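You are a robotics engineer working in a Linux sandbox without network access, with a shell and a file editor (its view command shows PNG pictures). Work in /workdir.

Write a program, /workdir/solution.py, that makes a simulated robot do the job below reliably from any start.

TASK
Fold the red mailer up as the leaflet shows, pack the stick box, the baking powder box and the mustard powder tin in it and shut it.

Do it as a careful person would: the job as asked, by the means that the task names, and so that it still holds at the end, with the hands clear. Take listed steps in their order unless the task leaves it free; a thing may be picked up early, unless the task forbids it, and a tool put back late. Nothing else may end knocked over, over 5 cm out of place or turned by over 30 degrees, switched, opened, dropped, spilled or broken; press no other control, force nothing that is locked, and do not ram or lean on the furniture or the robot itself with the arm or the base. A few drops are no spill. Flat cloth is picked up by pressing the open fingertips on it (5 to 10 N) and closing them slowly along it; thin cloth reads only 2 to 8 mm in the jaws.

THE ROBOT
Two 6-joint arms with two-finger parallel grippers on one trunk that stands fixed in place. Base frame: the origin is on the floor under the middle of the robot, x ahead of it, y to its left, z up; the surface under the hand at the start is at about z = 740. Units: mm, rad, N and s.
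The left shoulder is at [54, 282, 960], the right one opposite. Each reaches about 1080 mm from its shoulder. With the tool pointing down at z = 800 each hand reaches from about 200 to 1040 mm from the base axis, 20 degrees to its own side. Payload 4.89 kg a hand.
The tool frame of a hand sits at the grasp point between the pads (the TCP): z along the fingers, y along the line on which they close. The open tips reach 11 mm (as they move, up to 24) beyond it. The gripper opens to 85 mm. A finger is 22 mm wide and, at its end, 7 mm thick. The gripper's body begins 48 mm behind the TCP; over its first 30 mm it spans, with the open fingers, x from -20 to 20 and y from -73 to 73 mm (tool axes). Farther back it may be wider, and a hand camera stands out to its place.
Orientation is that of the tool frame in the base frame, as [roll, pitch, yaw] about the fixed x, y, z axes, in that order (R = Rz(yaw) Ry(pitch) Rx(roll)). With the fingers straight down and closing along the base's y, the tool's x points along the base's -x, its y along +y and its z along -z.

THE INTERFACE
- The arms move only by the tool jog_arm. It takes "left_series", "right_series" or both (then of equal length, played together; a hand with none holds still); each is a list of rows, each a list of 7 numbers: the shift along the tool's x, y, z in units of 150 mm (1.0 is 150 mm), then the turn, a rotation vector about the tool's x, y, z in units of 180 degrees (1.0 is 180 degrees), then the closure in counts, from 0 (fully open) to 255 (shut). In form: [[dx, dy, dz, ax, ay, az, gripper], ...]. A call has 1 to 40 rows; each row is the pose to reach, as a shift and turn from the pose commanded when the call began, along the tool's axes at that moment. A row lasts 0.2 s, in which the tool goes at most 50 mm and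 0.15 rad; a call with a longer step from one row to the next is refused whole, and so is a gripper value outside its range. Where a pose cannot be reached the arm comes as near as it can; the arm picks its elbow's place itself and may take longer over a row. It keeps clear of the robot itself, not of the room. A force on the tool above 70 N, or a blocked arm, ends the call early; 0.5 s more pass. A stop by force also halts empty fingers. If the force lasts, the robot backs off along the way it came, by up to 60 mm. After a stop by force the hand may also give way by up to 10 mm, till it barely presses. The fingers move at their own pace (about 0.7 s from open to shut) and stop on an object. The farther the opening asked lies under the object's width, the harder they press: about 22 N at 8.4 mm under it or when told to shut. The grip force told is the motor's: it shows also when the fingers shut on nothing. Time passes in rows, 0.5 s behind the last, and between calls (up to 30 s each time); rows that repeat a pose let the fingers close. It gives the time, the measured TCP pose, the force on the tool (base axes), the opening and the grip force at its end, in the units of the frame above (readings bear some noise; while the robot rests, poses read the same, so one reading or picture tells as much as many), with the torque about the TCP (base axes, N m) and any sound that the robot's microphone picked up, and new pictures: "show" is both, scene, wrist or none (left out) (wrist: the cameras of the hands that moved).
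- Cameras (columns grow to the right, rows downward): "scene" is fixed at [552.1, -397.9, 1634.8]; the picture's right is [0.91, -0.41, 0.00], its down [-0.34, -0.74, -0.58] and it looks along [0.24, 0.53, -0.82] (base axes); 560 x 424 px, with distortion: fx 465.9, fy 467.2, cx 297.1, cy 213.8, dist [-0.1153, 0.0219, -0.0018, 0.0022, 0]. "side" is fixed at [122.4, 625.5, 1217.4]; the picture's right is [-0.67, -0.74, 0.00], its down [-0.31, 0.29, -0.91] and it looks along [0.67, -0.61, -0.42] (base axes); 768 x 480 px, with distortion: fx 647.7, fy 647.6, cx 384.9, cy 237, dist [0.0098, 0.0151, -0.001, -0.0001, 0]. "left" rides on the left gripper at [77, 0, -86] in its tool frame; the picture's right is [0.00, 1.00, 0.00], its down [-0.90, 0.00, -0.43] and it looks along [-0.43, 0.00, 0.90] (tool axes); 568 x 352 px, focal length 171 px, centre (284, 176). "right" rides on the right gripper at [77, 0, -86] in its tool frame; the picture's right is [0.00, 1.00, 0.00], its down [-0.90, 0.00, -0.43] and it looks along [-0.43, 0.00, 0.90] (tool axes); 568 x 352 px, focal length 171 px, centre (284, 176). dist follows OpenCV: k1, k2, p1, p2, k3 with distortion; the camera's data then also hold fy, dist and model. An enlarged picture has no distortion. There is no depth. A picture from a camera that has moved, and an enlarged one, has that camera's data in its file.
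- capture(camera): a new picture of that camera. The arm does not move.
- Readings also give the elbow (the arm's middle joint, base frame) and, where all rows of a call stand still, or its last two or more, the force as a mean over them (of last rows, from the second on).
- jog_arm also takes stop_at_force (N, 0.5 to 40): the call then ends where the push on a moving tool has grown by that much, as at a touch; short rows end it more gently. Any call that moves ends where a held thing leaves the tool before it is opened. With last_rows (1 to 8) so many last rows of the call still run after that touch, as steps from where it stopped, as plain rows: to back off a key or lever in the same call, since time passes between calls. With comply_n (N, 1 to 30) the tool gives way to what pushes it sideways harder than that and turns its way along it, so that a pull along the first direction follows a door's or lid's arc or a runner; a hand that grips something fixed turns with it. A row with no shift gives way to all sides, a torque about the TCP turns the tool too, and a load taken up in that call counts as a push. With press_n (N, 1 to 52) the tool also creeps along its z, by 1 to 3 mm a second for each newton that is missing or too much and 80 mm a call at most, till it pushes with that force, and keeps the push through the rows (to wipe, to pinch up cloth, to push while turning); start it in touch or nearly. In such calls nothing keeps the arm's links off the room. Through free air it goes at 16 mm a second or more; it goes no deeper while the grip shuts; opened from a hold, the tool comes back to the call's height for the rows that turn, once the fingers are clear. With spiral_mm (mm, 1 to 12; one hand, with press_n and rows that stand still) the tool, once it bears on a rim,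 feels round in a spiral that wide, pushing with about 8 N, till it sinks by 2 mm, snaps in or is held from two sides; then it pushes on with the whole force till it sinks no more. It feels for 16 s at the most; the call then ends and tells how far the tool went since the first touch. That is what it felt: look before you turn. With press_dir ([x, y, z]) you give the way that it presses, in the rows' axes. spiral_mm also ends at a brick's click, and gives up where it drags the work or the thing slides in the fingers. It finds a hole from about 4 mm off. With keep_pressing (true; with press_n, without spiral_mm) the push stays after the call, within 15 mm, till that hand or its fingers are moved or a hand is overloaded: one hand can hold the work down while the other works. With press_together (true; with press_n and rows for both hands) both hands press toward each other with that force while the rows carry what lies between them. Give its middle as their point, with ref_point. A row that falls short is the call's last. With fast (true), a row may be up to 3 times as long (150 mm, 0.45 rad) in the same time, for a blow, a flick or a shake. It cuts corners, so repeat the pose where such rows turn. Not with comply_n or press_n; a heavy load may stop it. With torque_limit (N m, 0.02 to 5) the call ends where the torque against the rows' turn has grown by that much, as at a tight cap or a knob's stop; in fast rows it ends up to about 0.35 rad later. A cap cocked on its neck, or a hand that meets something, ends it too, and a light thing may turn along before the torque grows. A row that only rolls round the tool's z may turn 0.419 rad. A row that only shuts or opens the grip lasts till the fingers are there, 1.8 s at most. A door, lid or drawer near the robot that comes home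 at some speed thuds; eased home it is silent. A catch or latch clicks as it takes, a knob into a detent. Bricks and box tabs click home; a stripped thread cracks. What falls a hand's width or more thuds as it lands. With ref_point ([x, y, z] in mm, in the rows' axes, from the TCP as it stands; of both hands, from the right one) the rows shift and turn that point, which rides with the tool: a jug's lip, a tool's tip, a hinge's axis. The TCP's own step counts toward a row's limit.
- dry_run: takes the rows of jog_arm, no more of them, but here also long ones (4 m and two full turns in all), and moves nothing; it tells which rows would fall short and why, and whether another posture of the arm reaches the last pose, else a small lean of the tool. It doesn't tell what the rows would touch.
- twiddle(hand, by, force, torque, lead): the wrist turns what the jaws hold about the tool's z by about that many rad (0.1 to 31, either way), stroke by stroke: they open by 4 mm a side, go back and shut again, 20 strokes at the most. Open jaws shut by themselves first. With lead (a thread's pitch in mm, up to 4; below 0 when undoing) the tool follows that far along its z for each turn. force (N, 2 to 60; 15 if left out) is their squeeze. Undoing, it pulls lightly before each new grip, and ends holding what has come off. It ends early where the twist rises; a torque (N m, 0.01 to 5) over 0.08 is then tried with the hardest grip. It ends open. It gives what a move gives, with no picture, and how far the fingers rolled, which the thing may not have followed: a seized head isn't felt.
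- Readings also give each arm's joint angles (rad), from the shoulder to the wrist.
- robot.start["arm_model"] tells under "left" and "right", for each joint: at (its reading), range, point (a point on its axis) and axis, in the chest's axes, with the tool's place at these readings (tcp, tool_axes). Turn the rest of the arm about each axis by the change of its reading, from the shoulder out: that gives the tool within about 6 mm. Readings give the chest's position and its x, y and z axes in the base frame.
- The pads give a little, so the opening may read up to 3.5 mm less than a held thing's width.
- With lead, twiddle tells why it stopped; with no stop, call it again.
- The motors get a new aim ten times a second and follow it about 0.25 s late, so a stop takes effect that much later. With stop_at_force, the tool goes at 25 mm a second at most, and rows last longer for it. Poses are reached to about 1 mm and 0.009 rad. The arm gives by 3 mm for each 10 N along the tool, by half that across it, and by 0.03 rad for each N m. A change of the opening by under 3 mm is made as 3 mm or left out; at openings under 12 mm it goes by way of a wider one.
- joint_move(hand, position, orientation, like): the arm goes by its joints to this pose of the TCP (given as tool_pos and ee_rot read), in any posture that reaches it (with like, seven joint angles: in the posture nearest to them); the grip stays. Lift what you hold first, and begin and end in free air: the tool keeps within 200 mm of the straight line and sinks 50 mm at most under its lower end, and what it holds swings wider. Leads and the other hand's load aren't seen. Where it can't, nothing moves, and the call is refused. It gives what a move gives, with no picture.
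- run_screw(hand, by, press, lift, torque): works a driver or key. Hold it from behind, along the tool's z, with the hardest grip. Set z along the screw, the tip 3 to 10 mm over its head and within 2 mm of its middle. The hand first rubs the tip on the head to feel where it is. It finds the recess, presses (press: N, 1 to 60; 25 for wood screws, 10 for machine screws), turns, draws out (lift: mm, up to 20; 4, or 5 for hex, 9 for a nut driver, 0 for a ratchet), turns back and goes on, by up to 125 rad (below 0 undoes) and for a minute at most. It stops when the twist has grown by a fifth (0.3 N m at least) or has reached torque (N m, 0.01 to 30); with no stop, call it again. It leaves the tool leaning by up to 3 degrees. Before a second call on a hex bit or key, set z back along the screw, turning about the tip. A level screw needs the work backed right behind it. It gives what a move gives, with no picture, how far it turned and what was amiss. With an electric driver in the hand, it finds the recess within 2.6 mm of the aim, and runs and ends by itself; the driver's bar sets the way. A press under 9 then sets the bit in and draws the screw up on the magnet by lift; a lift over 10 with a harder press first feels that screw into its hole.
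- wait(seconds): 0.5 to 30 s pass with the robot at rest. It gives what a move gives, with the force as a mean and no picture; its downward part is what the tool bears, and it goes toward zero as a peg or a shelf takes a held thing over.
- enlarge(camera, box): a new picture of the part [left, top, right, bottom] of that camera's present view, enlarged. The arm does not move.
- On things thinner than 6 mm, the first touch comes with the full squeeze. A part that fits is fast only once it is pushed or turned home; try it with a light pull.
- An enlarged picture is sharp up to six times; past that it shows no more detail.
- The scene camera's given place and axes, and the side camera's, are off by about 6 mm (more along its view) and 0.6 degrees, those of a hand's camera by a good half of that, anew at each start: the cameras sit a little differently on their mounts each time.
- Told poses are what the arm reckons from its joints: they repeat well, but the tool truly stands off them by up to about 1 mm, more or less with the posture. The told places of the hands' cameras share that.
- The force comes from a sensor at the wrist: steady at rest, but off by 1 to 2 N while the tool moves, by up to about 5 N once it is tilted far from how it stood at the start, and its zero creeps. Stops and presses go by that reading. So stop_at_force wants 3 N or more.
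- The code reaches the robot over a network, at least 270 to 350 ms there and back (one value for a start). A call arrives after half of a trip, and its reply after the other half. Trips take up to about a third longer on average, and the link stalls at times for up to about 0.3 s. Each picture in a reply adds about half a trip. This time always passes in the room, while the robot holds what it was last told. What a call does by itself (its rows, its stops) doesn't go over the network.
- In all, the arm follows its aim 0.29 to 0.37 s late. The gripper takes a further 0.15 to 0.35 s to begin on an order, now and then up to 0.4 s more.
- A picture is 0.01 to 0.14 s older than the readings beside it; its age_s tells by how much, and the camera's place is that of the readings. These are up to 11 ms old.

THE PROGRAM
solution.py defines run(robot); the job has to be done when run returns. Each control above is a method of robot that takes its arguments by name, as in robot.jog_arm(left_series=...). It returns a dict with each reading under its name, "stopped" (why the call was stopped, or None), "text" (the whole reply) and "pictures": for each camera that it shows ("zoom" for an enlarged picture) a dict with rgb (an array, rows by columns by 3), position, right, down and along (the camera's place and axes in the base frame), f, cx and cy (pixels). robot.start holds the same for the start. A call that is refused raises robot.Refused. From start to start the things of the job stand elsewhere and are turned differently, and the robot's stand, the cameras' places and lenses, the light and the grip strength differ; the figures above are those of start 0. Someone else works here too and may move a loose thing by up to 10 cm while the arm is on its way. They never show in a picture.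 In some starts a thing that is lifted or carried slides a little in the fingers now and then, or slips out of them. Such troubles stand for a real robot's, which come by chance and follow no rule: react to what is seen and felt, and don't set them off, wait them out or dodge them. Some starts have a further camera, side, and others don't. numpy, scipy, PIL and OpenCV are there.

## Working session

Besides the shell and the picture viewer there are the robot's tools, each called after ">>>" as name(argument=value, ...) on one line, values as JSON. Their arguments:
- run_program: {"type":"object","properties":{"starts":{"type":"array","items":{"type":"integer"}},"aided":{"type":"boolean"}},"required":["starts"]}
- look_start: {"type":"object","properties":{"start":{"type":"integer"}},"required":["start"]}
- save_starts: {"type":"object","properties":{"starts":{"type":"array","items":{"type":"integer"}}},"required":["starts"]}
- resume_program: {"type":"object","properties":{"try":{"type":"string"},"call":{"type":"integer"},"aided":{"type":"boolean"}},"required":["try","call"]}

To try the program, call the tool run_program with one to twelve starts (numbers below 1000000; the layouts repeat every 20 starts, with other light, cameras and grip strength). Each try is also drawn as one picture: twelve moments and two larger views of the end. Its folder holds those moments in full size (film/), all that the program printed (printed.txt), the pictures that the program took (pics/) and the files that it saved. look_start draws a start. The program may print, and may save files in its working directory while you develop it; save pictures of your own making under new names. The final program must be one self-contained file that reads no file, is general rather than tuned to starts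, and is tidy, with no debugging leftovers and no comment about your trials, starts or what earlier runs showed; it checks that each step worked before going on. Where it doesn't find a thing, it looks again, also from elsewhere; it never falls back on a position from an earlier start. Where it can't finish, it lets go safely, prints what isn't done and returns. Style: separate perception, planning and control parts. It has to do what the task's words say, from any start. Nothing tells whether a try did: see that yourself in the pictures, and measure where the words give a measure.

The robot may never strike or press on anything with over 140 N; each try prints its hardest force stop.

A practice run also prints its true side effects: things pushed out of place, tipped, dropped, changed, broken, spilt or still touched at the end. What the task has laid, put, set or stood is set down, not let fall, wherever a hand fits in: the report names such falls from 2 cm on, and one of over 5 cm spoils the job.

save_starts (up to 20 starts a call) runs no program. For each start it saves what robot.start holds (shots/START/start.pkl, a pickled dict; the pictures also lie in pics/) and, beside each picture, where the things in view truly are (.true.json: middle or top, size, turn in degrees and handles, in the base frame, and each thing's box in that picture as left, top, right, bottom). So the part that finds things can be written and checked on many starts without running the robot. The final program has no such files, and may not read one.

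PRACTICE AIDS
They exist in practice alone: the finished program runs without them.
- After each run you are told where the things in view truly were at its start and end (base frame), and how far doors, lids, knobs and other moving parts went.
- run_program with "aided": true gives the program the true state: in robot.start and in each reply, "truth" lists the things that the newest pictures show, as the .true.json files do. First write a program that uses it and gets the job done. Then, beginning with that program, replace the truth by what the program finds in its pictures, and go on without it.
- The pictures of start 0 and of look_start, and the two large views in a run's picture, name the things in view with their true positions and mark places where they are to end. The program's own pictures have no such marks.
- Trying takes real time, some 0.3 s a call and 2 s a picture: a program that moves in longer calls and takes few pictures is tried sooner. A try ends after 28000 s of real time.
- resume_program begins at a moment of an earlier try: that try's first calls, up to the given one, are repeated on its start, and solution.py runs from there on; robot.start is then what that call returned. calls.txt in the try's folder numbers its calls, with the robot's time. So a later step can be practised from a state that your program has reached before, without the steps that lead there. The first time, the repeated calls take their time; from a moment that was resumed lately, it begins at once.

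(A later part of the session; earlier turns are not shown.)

View /tmp/v.png

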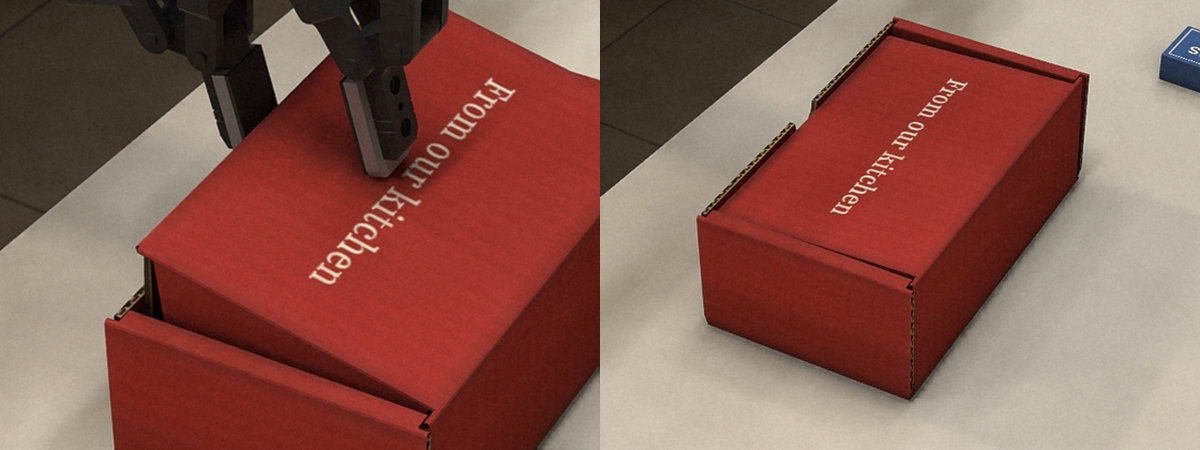

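```bash
cd /workdir; ls; cat mk.sh; cat lib0.py; cat model0.py; cat am.py
```

```text
am.py
d1.py
d2.py
exp.py
geo.py
kin.py
lay.py
lib0.py
lib1.py
mk.sh
model0.py
pics
rect.py
runs
shots
solution.py
start0
summ.py
view.py
#!/bin/sh
cd /workdir; cat lib0.py model0.py am.py lib1.py ${1:-exp.py} > solution.py
import numpy as np, cv2, time
from scipy.spatial.transform import Rotation as Rot
np.set_printoptions(precision=1,suppress=True,linewidth=200)
def unit(v):
    v=np.asarray(v,float); return v/np.linalg.norm(v)
def Rz(a): return Rot.from_rotvec([0,0,a]).as_matrix()
def rot(v): return Rot.from_rotvec(v).as_matrix()
def rvec(R): return Rot.from_matrix(R).as_rotvec()
DOWN=np.diag([-1.,1,-1])
def frame(z,x):
    z=unit(z); x=unit(np.asarray(x,float)-z*np.dot(x,z)); return np.c_[x,np.cross(z,x),z]
class Bot:
    def __init__(s,robot):
        s.r=robot; s.last=robot.start; s.grip={'left':0,'right':0}; s.cmd={}
        for h in s.grip:
            s.sync(h); s.grip[h]=0 if s.last[h+'_gripper_width']>80 else 255
        s.truth={}; s.note(robot.start)
    def note(s,r):
        if 'left_tool_pos' in r or 'right_tool_pos' in r: s.last={**s.last,**r}
        if r.get('truth'): s.truth={}
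        for t in r.get('truth',[]) or []: s.truth[t['name'].replace('red mailer ','')]=t
        return r
    def meas(s,h): return np.array(s.last[h+'_tool_pos'],float),Rot.from_euler('xyz',s.last[h+'_ee_rot']).as_matrix()
    def sync(s,h): s.cmd[h]=s.meas(h)
    def force(s,h): return np.array(s.last[h+'_wrist_force'])
    def play(s,paths,step=40,turn=0.14,**kw):
        """paths: hand -> list of (p,R,grip); same length"""
        hs=list(paths); n=len(paths[hs[0]]); cur={h:s.cmd[h] for h in hs}; rows={h:[] for h in hs}
        g={h:s.grip[h] for h in hs}
        for i in range(n):
            k=1
            for h in hs:
                p,R=paths[h][i][:2]
                k=max(k,int(np.ceil(np.linalg.norm(p-cur[h][0])/step-1e-9)),int(np.ceil(np.linalg.norm(rvec(cur[h][1].T@R))/turn-1e-9)))
            for h in hs:
                p,R=paths[h][i][:2]; p=np.asarray(p,float); p0,R0=cur[h]; w=rvec(R0.T@R)
                if len(paths[h][i])>2 and paths[h][i][2] is not None: g[h]=paths[h][i][2]
                for j in range(1,k+1): rows[h].append((p0+(p-p0)*j/k,R0@rot(w*j/k),g[h]))
                cur[h]=(p,R)
        N=len(rows[hs[0]]); i=0
        while i<N:
            j=min(N,i+40)
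            while j>i+1 and any(np.linalg.norm(rvec(s.cmd[h][1].T@r[1]))>2.8 for h in hs for r in rows[h][i:j]): j-=1
            a={}
            for h in hs:
                p0,R0=s.cmd[h]
                a[h+'_series']=[[*map(float,R0.T@(p-p0)/150),*map(float,rvec(R0.T@R)/np.pi),int(gg)] for p,R,gg in rows[h][i:j]]
            r=s.note(s.r.jog_arm(**a,**kw))
            for h in hs:
                s.cmd[h]=rows[h][j-1][:2]; s.grip[h]=rows[h][j-1][2]
            if r['stopped']:
                if 'as was asked' not in r['stopped']: print('  STOP',r['stopped'])
                for h in hs: s.sync(h)
                return r
            if 'short by' in r['text']: print('  SHORT',[l for l in r['text'].split('\n') if 'short by' in l])
            if 'press_n' in kw or 'short by' in r['text']:
                for h in hs: s.sync(h)
            i=j
        return r
    def go(s,h,p,R=None,grip=None,**kw):
        return s.play({h:[(np.asarray(p,float),s.cmd[h][1] if R is None else R,grip)]},**kw)
    def err(s,h):
        p,R=s.meas(h); return p-s.cmd[h][0],np.degrees(rvec(R@s.cmd[h][1].T))

    def look(s,tag='',cams=('side',),zoom=None):
        for c in cams:
            if zoom is None: s.note(s.r.capture(camera=c))
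            else:
                s.cams=getattr(s,'cams',dict(s.r.start['pictures']))
                if c not in s.cams: s.cams[c]=s.r.capture(camera=c)['pictures'][c]
                P=s.cams[c]; d=np.asarray(zoom[0])-P['position']; z=d@P['along']
                u=P['cx']+P['f']*(d@P['right'])/z; v=P['cy']+P['f']*(d@P['down'])/z; w=P['f']*zoom[1]/z; H,W=P['rgb'].shape[:2]; h=w*H/W
                u=np.clip(u,w,W-w); v=np.clip(v,h,H-h)
                s.truth={}; s.note(s.r.enlarge(camera=c,box=[int(u-w),int(v-h),int(u+w),int(v+h)]))
        m=s.truth.get('red mailer',{})
        ab=lambda n:''.join(w[0] for w in n.split()).upper()
        print(tag,m.get('centre'),m.get('yaw'),m.get('tilt'),' '.join(f"{ab(n)}={t['now']:.0f}" for n,t in sorted(s.truth.items()) if abs(t.get('now',0))>1))
    def press(s,h,n,d,rows=8,**kw):
        p,R=s.cmd[h]
        return s.play({h:[(p,R)]*rows},press_n=n,press_dir=[float(v) for v in R.T@unit(d)],**kw)
    def st(s,tag,h='right',ref=None):
        m=s.truth.get('red mailer',{}); ab=lambda n:''.join(w[0] for w in n.split()).upper()
        print(tag,'F',s.force(h),'' if ref is None else s.meas(h)[0]-ref,s.moved(m),' '.join(f"{ab(n)}={t['now']:.1f}" for n,t in sorted(s.truth.items()) if abs(t.get('now',0))>.5))

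    def moved(s,m):
        k=(m.get('centre'),m.get('yaw'),m.get('tilt'))
        if k==getattr(s,'_k',None): return ''
        s._k=k; return k
def mirror(poly,sx=1,sy=1): return np.array(poly,float)*[sx,sy]
def sym(half): h=np.array(half,float); return np.r_[h,mirror(h,-1)[::-1]]
EAR=[(95,59.5),(140,61),(150,66),(150,105),(122,120),(95,120)]
WING=[(87,125),(100,127),(122,138),(139,154),(149,171),(149,207),(90,225),(87,225)]
PANELS={'base':(None,None,None,sym([(98.3,-56.5),(98.3,56.5)])),
 'front':('base',(0,-56.5),(0,-1),sym([(95,-56.5),(95,-123)])),
 'back':('base',(0,56.5),(0,1),sym([(95,56.5),(95,123.5)])),
 'lid':('back',(0,123.5),(0,1),sym([(88,123.5),(88,233)])),
 'tuck':('lid',(0,233),(0,1),sym([(85,233),(85,271),(79,287),(63,293)]))}
for n,s in (('R',1),('L',-1)):
    PANELS['wing'+n]=('lid',(87*s,0),(s,0),mirror(WING,s))
    PANELS['fear'+n]=('front',(95*s,0),(s,0),mirror(EAR,s,-1))
    PANELS['bear'+n]=('back',(95*s,0),(s,0),mirror(EAR,s))
    PANELS['outer'+n]=('base',(98.3*s,0),(s,0),mirror([(98.3,-59),(165.3,-59),(165.3,59),(98.3,59)],s))
    PANELS['top'+n]=('outer'+n,(165.3*s,0),(s,0),mirror([(165.3,-56),(172.1,-56),(172.1,56),(165.3,56)],s))
    PANELS['inner'+n]=('top'+n,(172.1*s,0),(s,0),mirror([(172.1,-54),(238,-51),(238,51),(172.1,54)],s))
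def placement(name,ang):
    """(R,t): flat mailer coordinates -> folded"""
    par,piv,out,_=PANELS[name]
    if par is None: return np.eye(3),np.zeros(3)
    R0,t0=placement(par,ang); p=np.array([*piv,1.5]); R=rot(np.cross([*out,0],[0,0,1.])*np.radians(ang.get(name,0)))
    return R0@R,R0@(p-R@p)+t0
def on(name,ang,p): R,t=placement(name,ang); return np.asarray(p,float)@R.T+t
def tipz(w): return 11+np.sqrt(57.5**2-(w/2-5.5)**2)-44
ARM_MODEL={'left': {'at': [0.04049, 0.04712, 0.0, 1.70431, 1.75144, 1.57027, 0.04102], 'range': [[-2.96706, 2.96706], [-1.65806, 1.95477], [0.0, 0.0], [0.03491, 2.86234], [-1.15192, 4.76475], [-2.96706, 2.96706], [-3.05433, 3.05433]], 'point': [[60.0, 420.0, 0.0], [54.4, 282.1, 0.0], [54.4, 282.1, 0.0], [79.8, 412.2, 424.5], [465.1, 396.6, 354.1], [459.9, 269.7, 354.1], [559.8, 265.6, 254.1]], 'axis': [[0.0, 0.0, -1.0], [0.0404, 0.9992, 0.0], [0.0, 0.0, 0.0], [0.0404, 0.9992, 0.0], [-0.0404, -0.9992, 0.0], [0.9992, -0.0404, -0.0001], [0.0001, 0.0005, 1.0]], 'slides': [False, False, False, False, False, False, False], 'tcp': [559.8, 265.6, 112.0], 'tool_axes': [[-1.0, -0.0005, 0.0001], [-0.0005, 1.0, -0.0005], [-0.0001, -0.0005, -1.0]]}, 'right': {'at': [0.03054, 0.02932, 0.0, 1.92929, 1.9607, 1.56992, 0.03264], 'range': [[-2.96706, 2.96706], [-1.65806, 1.95477], [0.0, 0.0], [0.03491, 2.86234], [-1.15192, 4.76475], [-2.96706, 2.96706], [-3.05433, 3.05433]], 'point': [[60.0, -420.0, 0.0], [55.8, -282.1, 0.0], [55.8, -282.1, 0.0], [72.2, -412.6, 424.8], [434.9, -401.6, 276.6], [431.1, -274.6, 276.6], [531.2, -271.5, 176.8]], 'axis': [[0.0, 0.0, 1.0], [-0.0305, 0.9995, 0.0], [0.0, 0.0, 0.0], [-0.0305, 0.9995, 0.0], [0.0305, -0.9995, 0.0], [-0.9995, -0.0305, -0.0022], [0.0022, 0.0009, -1.0]], 'slides': [False, False, False, False, False, False, False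], 'tcp': [531.6, -271.4, 34.8], 'tool_axes': [[-1.0, 0.0022, -0.0022], [0.0022, 1.0, 0.0009], [0.0022, 0.0009, -1.0]]}}
```

```bash
cd /workdir; cat lib1.py; cat exp.py
```

```text
class Arm:
    def __init__(s,m):
        k=[0,1,3,4,5,6]; s.q0=np.array(m['at'])[k]; s.lim=np.array(m['range'])[k]; s.P=np.array(m['point'])[k]+[0,0,960]; s.A=np.array([unit(m['axis'][i]) for i in k])
        s.p=np.array(m['tcp'])+[0,0,960]; s.R=Rot.from_matrix(np.array(m['tool_axes']).T).as_matrix()
    def fk(s,q):
        R=np.eye(3); t=np.zeros(3); P=[];A=[]
        for i in range(6):
            P.append(R@s.P[i]+t); A.append(R@s.A[i]); r=rot(s.A[i]*(q[i]-s.q0[i])); t=R@(s.P[i]-r@s.P[i])+t; R=R@r
        return R@s.p+t,R@s.R,np.array(P),np.array(A)
    def ik(s,p,R):
        q=np.array([.4,.6,1.6,2.2,1.57,0.]); lo,hi=s.lim.T.copy(); lo[5],hi[5]=-9,9; lo[4]=0.05
        for it in range(100):
            pp,RR,P,A=s.fk(q); e=np.r_[p-pp,300*rvec(R@RR.T)]
            if np.linalg.norm(e)<.05: break
            J=np.r_[np.cross(A,pp-P).T,300*A.T]; d=np.linalg.solve(J.T@J+100*np.eye(6),J.T@e); d*=min(1,.3/np.abs(d).max())
            q=np.clip(q+d,lo,hi)
        q[5]=(q[5]+np.pi)%(2*np.pi)-np.pi
        return q,np.linalg.norm(e)
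def lean(deg,az):
    a,b=np.radians([deg,az]); return -np.array([np.sin(a)*np.cos(b),np.sin(a)*np.sin(b),np.cos(a)])
def tool(deg,az,x): return frame(lean(deg,az),x)
def tippts(w=0):
    t=tipz(w); return np.array([(x,s*(y+w/2),t-z) for x in(-11,11) for s in (1,-1) for y,z in((0,0),(4.5,0),(7,6))],float)
def against(name,ang,pt,R,side=-1):
    Rp,t=placement(name,ang); n=Rp[:,2]*side; c=Rp@[*pt,1.5]+t+1.5*n
    P=(tippts()-[0,0,tipz(0)])@R.T; return c-n*(P@n).min()-tipz(0)*R[:,2]
def stand(pt,R,h=3,w=0):
    P=tippts(w)@R.T; return np.array([*pt,h])-tipz(w)*R[:,2]*[1,1,0]-[0,0,P[:,2].min()]
def counts(w): return int(round(np.clip(255*(1-w/85),0,255)))
class Job(Bot):
    def __init__(s,robot):
        Bot.__init__(s,robot); s.arm={h:Arm(m) for h,m in (robot.start.get('arm_model') or ARM_MODEL).items()}; s.all={}
        s.see()
    def see(s,cam='scene'):
        s.note(s.r.capture(camera=cam)); s.loc()
    def loc(s):
        T=s.truth; m=T['red mailer']; s.c=np.array([*m['centre'][:2],740.]); a=np.radians(m['yaw'])
        P=[];Q=[]
        for n,t in T.items():
            k=NAMES.get(n)
            if k:
                par,piv,out,poly=PANELS[k]
                if k[:4] in('fron','back','oute'): P.append([*piv]); Q.append(t['pivot'][:2])
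        if len(P)>=3:
            P=np.array(P);Q=np.array(Q); p=P-P.mean(0); q=Q-Q.mean(0); a=np.arctan2((p[:,0]*q[:,1]-p[:,1]*q[:,0]).sum(),(p*q).sum())
            s.c[:2]=(Q.mean(0)-Rz(a)[:2,:2]@P.mean(0)+s.c[:2])/2
        s.M=Rz(a)
    def ang(s): return {NAMES[n]:t['now'] for n,t in s.truth.items() if n in NAMES}
    def W(s,p,R,g=None): return s.c+s.M@np.asarray(p,float),s.M@R,g
    def mv(s,h,poses,**kw): return s.play({h:[s.W(*q) for q in poses]},**kw)
    def mv2(s,L,R,**kw): return s.play({'left':[s.W(*q) for q in L],'right':[s.W(*q) for q in R]},**kw)
    def here(s,h): p,R=s.cmd[h]; return s.M.T@(p-s.c),s.M.T@R
    def fly(s,h,p,R,g=None,z=None,world=False):
        if not world: p,R,_=s.W(p,R)
        p0,R0=s.cmd[h]; path=[]; a=p0.copy(); b=np.array(p,float)
        if z is not None: a[2]=max(a[2],740+z); b[2]=max(b[2],740+z); path.append((a,R0))
        A=s.arm[h]; q0,_=A.ik(a,R0); q1,e=A.ik(b,R)
        if e>1 or abs(q1[5])>3.03: print('  IK',h,e,q1)
        for t in np.linspace(0,1,9)[1:-1]: path.append((a+(b-a)*t,A.fk(q0+(q1-q0)*t)[1],g))
        path+=[(b,R,g),(np.array(p,float),R,g)]
        r=s.play({h:path},step=48)
        if r['stopped'] and 'left the tool' in r['stopped']: return s.fly(h,p,R,g,z,True)
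    def back(s,h,d,g=None):
        p,R=s.cmd[h]; q=p-d*R[:,2]
        for k in range(2):
            if not s.go(h,q,R,g)['stopped']: break
    def hold(s,h,pt,R,n=45,z=150,up=60,bias=(0,0)):
        p=stand(pt,R,5); s.fly(h,p-up*R[:,2],R,255,z); s.mv(h,[(p,R)]); f0=s.force(h); s.press(h,n,[0,0,-1])
        F=s.force(h)-f0-s.M@[*bias,0]; p,R=s.cmd[h]
        s.play({h:[(p+F*[.25,.25,0],R)]*5},press_n=n,press_dir=list(R.T@[0,0,-1.]),keep_pressing=True)
    def unhold(s,h,d=60):
        s.go(h,s.cmd[h][0]+[0,0,30],step=15); s.sync(h); s.back(h,d)
    def p(s,tag,h='right'):
        m=s.truth.get('red mailer',{})
        print(tag,'F',s.M.T@s.force(h),s.moved(m),' '.join(f'{k}={v:.0f}' for k,v in sorted(s.ang().items()) if abs(v)>1))
    def pry(s,h,edge,inw,N,H,z=150,sg=1,dz=1.):
        inw=np.array([*inw,0.]); R=frame([0,0,-1],-sg*inw); off=R@[-11*sg,0,24.]; e=np.array([*edge,0.])
        s.fly(h,e-5*inw+[0,0,60]-off,R,255,z); s.mv(h,[(e-5*inw+[0,0,4]-off,R)])
        s.mv(h,[(e-5*inw-[0,0,5]-off,R)],stop_at_force=4,step=1)
        for n in [*range(6,N-3,8),N]: s.press(h,n,s.M@inw,rows=4)
        s.p('press',h); q=s.here(h)[0]; print(q+off-e)
        s.mv(h,[(q+[0,0,k],R) for k in np.arange(dz,H+.1,dz)],press_n=N,press_dir=[-sg,0,0]); s.p('lift',h); print(s.here(h)[0]+off-e)
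        return R,off
NAMES={'front wall':'front','back wall':'back','lid':'lid','tuck flap':'tuck'}
for a,b in (('right','R'),('left','L')):
    NAMES.update({f'{a} front ear':'fear'+b,f'{a} back ear':'bear'+b,f'{a} outer wall':'outer'+b,f'{a} wall top':'top'+b,f'{a} inner wall':'inner'+b,f'{a} lid wing':'wing'+b})
def lid_pose(t):
    K=np.array([(20,60,5,70,190),(45,60,22,70,190),(70,58,32,70,190),(90,55,38,65,185),(120,40,35,40,138),(150,30,25,20,135)],float)
    l,az,X,Y=[np.interp(t,K[:,0],K[:,i]) for i in (1,2,3,4)]; R=tool(l,az,[-1,0,0])
    return against('lid',{'back':t},(X,Y),R),R
def front_pose(t):
    R=tool(np.interp(t,(40,90,150),(50,30,15)),-80,[0,-1,0])
    return against('front',{'front':t},(-30,-56.5-np.interp(t,(40,90),(54,50))),R),R
def ear_pose(s,fb,t,wall=80):
    y=-1 if fb=='f' else 1; n=fb+'ear'+('R' if s>0 else 'L')
    az=np.interp(t,(0,60,160),(0,0,-22 if y>0 else 10)); R=tool(np.interp(t,(60,160),(50,44)),az if s>0 else 180-az,[0,-1,0])
    return against(n,{'front':wall,'back':wall,n:t},(s*(95+np.interp(t,(20,70),(44,37))),y*(56.5+13)),R),R

def both(b,tag):
    T={}
    for cam in ('scene','right','left'):
        b.note(b.r.capture(camera=cam)); T.update(b.truth)
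    b.truth=T; b.p(tag)
def roll_pose(s,o,phi,ro=52,ri=42,top=None):
    k='R' if s>0 else 'L'; ang=flap(s,o,phi,np.interp(phi,(230,270),(12,80)) if top is None else top)
    A=on('outer'+k,ang,(s*(98.3+ro),-8,0)); B=on('inner'+k,ang,(s*(172.1+ri),-8,0))
    if B[2]<A[2]: A[2]=B[2]
    d=B-A; w=np.linalg.norm(d); l=min(np.arctan2(d[2],-s*d[0]),np.radians(66)); d=np.array([-s*np.cos(l),0,np.sin(l)]); z=np.array([-s*np.sin(l),0,-np.cos(l)]); R=frame(z,[0,-1,0])
    return A+d*w/2-tipz(w)*z,R,counts(w)
def ears(b,s,h,top=168):
    for fb in 'fb':
        p,R=ear_pose(s,fb,-25); b.fly(h,p+[90*s,0,50],R,255,z=200 if fb=='f' else 0); b.mv(h,[(p+[45*s,0,5],R),(p,R)],step=20)
        b.mv(h,[ear_pose(s,fb,x) for x in np.linspace(-25,top,24)],step=8); b.p(f'{fb} {top}',h)
        b.mv(h,[ear_pose(s,fb,x) for x in np.linspace(top,70,9)],step=15); b.back(h,130); b.p('back',h)
def midhold(s): return (-18*s,0),tool(15,205 if s>0 else -25,[-.77*s,-.64,0])
def flap(s,o,phi,top=8):
    k='R' if s>0 else 'L'; return {'outer'+k:o,'top'+k:top,'inner'+k:phi-o-top}
def pinch_inner(s,o,phi,r=64,top=6):
    k='R' if s>0 else 'L'; ang=flap(s,o,phi,top); Rp,t=placement('inner'+k,ang)
    return on('inner'+k,ang,(s*(172.1+r),-8,1.5)),frame(-s*Rp[:,0],[0,-1,0])
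def open_push(s,o,phi,r,w,ln=0,top=10):
    """inner finger's tip on the outside of the inner wall"""
    k='R' if s>0 else 'L'; ang=flap(s,o,phi,top); Rp,t=placement('inner'+k,ang); n=-Rp[:,2]
    c=on('inner'+k,ang,(s*(172.1+r),-8,0)); R=frame([-s*np.sin(np.radians(ln)),0,-np.cos(np.radians(ln))],[0,-1,0])
    P=tippts(w)@R.T; P=P[(tippts(w)[:,1]*R[0,1]*s)<0]; P[:,1]=0; i=(P@n).argmin()
    return c-P[i],R,counts(w)
def ear_hold(b,h,s,n=20):
    R=frame(lean(14,-90+45*s),[1,0,0]); 
    c=lambda w,z:np.array([s*98.,4,z])-tipz(w)*R[:,2]
    b.fly(h,c(60,110),R,counts(60),z=200); b.mv(h,[(c(60,78),R)])
    b.mv(h,[(c(60,45),R)],stop_at_force=4,step=3); b.p('touch',h); print(b.here(h)[0]+tipz(60)*R[:,2])
    for w in (50,40,30,24):
        p,RR=b.cmd[h]; b.play({h:[(p,RR,counts(w))]*2},press_n=8,press_dir=list(RR.T@[0,0,-1.])); b.p(f'w{w}',h)
    b.press(h,n,[0,0,-1],rows=6,keep_pressing=True); b.p('held',h); print(b.here(h)[0]+tipz(24)*R[:,2])
def zoom(b,h,pt,half):
    p,R=b.meas(h); C=p+R@[77,0,-86]; d=R.T@(b.W(pt,R)[0]-C); z=d@[-.43,0,.9]; u=284+171*d[1]/z; v=176+171*(d@[-.9,0,-.43])/z; w=171*half/z; k=w*.62
    return b.r.enlarge(camera=h,box=[int(u-w),int(v-k),int(u+w),int(v+k)])
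def roll2(s,o,phi,ro=52,ri=42,tilt=24):
    k='R' if s>0 else 'L'; ang=flap(s,o,phi,np.interp(phi,(240,270),(11,60)))
    A=on('outer'+k,ang,(s*(98.3+ro),5,0)); B=on('inner'+k,ang,(s*(172.1+ri),5,0))
    if B[2]<A[2]: A[2]=B[2]
    d=B-A; w=np.linalg.norm(d); l=min(np.arctan2(d[2],-s*d[0]),np.radians(62)); d=np.array([-s*np.cos(l),0,np.sin(l)]); z=np.array([-s*np.sin(l),0,-np.cos(l)])
    t=np.radians(tilt); R=frame(z*np.cos(t)+[0,np.sin(t),0],[0,-1,0])
    return A+d*w/2-R@[11,0,tipz(w)],R,counts(w)
def side(b,s,h,mid=None):
    k='R' if s>0 else 'L'
    def q(t): b.p(t,h); print('   w',b.last[h+'_gripper_width'],b.here(h)[0],[l for l in b.last['text'].split('\n') if 'heard' in l])
    R,off=b.pry(h,(237.3*s,-10),(-s,0),10,22)
    A=lambda T:{'top'+k:min(T/2,12),'inner'+k:T-min(T/2,12)}
    ed=lambda t,d:(on('inner'+k,A(t),(237.3*s,-10,0))-[0,0,d]-off,R)
    b.mv(h,[ed(t,d) for t,d in ((30,1),(40,3),(50,6),(60,8),(70,10),(80,13))],step=6); b.p('80',h); b.sync(h)
    b.mv(h,[(against('inner'+k,A(t),(222*s,-10),R),R) for t in (90,105,120,135,145)],step=8); b.p('145',h)
    b.mv(h,[(against('inner'+k,A(t),(222*s,-10),R),R) for t in (120,100)]+[(np.array([215*s,-10,55])-off,R)],step=15); b.p('rel',h)
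    p,R=pinch_inner(s,0,75,r=110); b.fly(h,p,R,counts(40),z=125)
    b.mv(h,[pinch_inner(s,0,75)],step=20); b.play({h:[(*b.cmd[h],255)]*2}); q('pinch')
    b.mv(h,[pinch_inner(s,o,75+o*.25) for o in (*np.linspace(0,88,9)[1:],75,60,50)],step=20); b.p('lifted',h)
    b.play({h:[(*b.cmd[h],counts(50))]*2}); b.back(h,45); b.p('rel',h)
    p,R,g=roll2(s,45,138); p0,R0=b.here(h)
    b.mv(h,[(p0+[80*s,0,0],R0,g),(p+[70*s,0,15],R,g)]); b.mv(h,[(p+[45*s,0,0],R,g),(p,R,g)],step=12); q('at')
    def run(P):
        b.mv(h,[roll2(s,o0+(o1-o0)*t,f0+(f1-f0)*t) for (o0,f0),(o1,f1) in zip(P,P[1:]) for t in np.linspace(0,1,5)[1:]],step=12); q(f'{P[-1]}')
    run([(45,138),(70,158),(90,180)]); run([(90,180),(90,200),(90,215)])
    if mid: mid()
    run([(90,215),(90,235),(90,250),(90,260)])
    R=roll2(s,90,260)[1]; P=lambda z:stand((95*s,12),R,z,12)
    b.mv(h,[(P(28),R,255)]*3); q('shut')
    b.mv(h,[(P(28),R,counts(15))]*2+[(P(13),R)],step=5); q('down')
    b.press(h,20,[0,0,-1],rows=4); b.press(h,35,[0,0,-1],rows=4); q('35')
    b.grip[h]=255; b.press(h,35,[0,0,-1],rows=4); q('shut')
    b.grip[h]=counts(16); b.press(h,35,[0,0,-1],rows=6); q('loose')
    b.mv(h,[(P(25),R)]); b.sync(h)
UP={'front':90,'back':90}
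for k in 'RL': UP.update({n+k:90 for n in('fear','bear','outer','top','inner')})
def wing_pose(s,t):
    n='wing'+('R' if s>0 else 'L'); az=np.interp(t,(0,90,170),(15,-20,-55)); R=tool(50,az if s>0 else 180-az,[0,-1,0] )
    a=np.radians(az if s>0 else 180-az); R=tool(50,np.degrees(a),s*np.array([np.sin(a),-np.cos(a),0]))
    return against(n,{**UP,n:t},(s*137,185),R),R
def wall_hold(b,h,s):
    R=frame(lean(25,-90),[0,-1,0]); p=stand((95*s,-18),R,46,10)
    b.fly(h,p-50*R[:,2],R,counts(30),z=150); b.mv(h,[(p,R)]); b.play({h:[(*b.cmd[h],255)]*2})
def wing(b,s,h):
    p,R=wing_pose(s,-15); b.fly(h,p-50*R[:,2],R,255,z=150); b.mv(h,[(p,R)])
    for t0,t1 in ((-15,60),(60,120),(120,165),(165,182)):
        b.mv(h,[wing_pose(s,x) for x in np.linspace(t0,t1,7)[1:]],step=12); b.p(f'wing {t1}',h)
    b.mv(h,[wing_pose(s,x) for x in np.linspace(182,80,7)[1:]],step=20); b.back(h,60); b.p('rel',h)
def tuck_pinch(s,l,t,r=62):
    ang={**UP,'lid':l,'tuck':t}; Rp,_=placement('tuck',ang)
    return on('tuck',ang,(10*s,233+r,1.5)),frame(-Rp[:,1],[s,0,0])
def close_pose(s,l,t,rb=36):
    ang={**UP,'lid':l,'tuck':t}; B=on('tuck',ang,(0,233+rb,0)); Rl,_=placement('lid',ang); n=-Rl[:,2]; C=on('lid',ang,(0,233,0))
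    a=np.radians(max(l+t/2-90,-5)); d=np.array([0,-np.cos(a),-np.sin(a)]); z=np.array([0,np.sin(a),-np.cos(a)])
    w=float(np.clip(((B-C)@n)/(d@n),30,80)); up=np.clip((d@placement('tuck',ang)[0][:,2])*-12,0,4.5)*0
    if l+t-np.degrees(a)<90: B=B-d*4.5*min(1,(90-l-t+np.degrees(a))/10)
    return B-d*w/2-tipz(w)*z,frame(z,[s,0,0]),counts(w)
def lid_push(s,l,a,w,ra=31):
    A=on('lid',{**UP,'lid':l},(0,233-ra,0)); a=np.radians(a); d=np.array([0,-np.cos(a),-np.sin(a)]); z=np.array([0,np.sin(a),-np.cos(a)])
    return A+d*w/2-tipz(w)*z,frame(z,[s,0,0]),counts(w)
def run(robot):
    b=Job(robot); b.p('start'); h='right'; b.grip[h]=counts(40)
    def q(t): b.p(t,h); print('   w',b.last[h+'_gripper_width'],b.here(h)[0],[l for l in b.last['text'].split('\n') if 'heard' in l])
    b.c[:2]=612,3
    def cp(l,t,rb,ra):
        ang={**UP,'lid':l,'tuck':t}; B=on('tuck',ang,(0,233+rb,0)); A=on('lid',ang,(0,233-ra,0)); d=B-A; w=np.linalg.norm(d); d/=w; z=np.array([0,-d[2],d[1]])
        return (A+B)/2-tipz(w)*z,frame(z,[1,0,0]),counts(w)
    P=np.array(((66,114,34,34),(73,106,27,36),(79,98,17,40)),float)
    for A,B in zip(P,P[1:]): b.mv(h,[cp(*(A+(B-A)*x)) for x in np.linspace(0,1,6)[1:]],step=10); q(f'{B}')
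    b.look('',zoom=(b.W((0,-40,70),DOWN)[0],100),cams=('scene',)); b.note(b.r.capture(camera='scene'))
    b.mv(h,[lid_push(1,79+3*x,12,46+39*x,40) for x in np.linspace(0,1,10)],step=6); q('open')
    b.mv(h,[lid_push(1,l,12,85,40) for l in (85,88,90)],step=6); q('90')
    b.press(h,10,[0,0,-1],rows=5); q('press')
    b.go(h,b.cmd[h][0]+[0,0,40],step=8); b.sync(h); b.go(h,b.cmd[h][0]+[0,-100,150]); b.see(); q('free')
    b.note(b.r.wait(seconds=20)); q('later')
    b.look('',zoom=(b.W((0,0,40),DOWN)[0],150),cams=('scene',))
```

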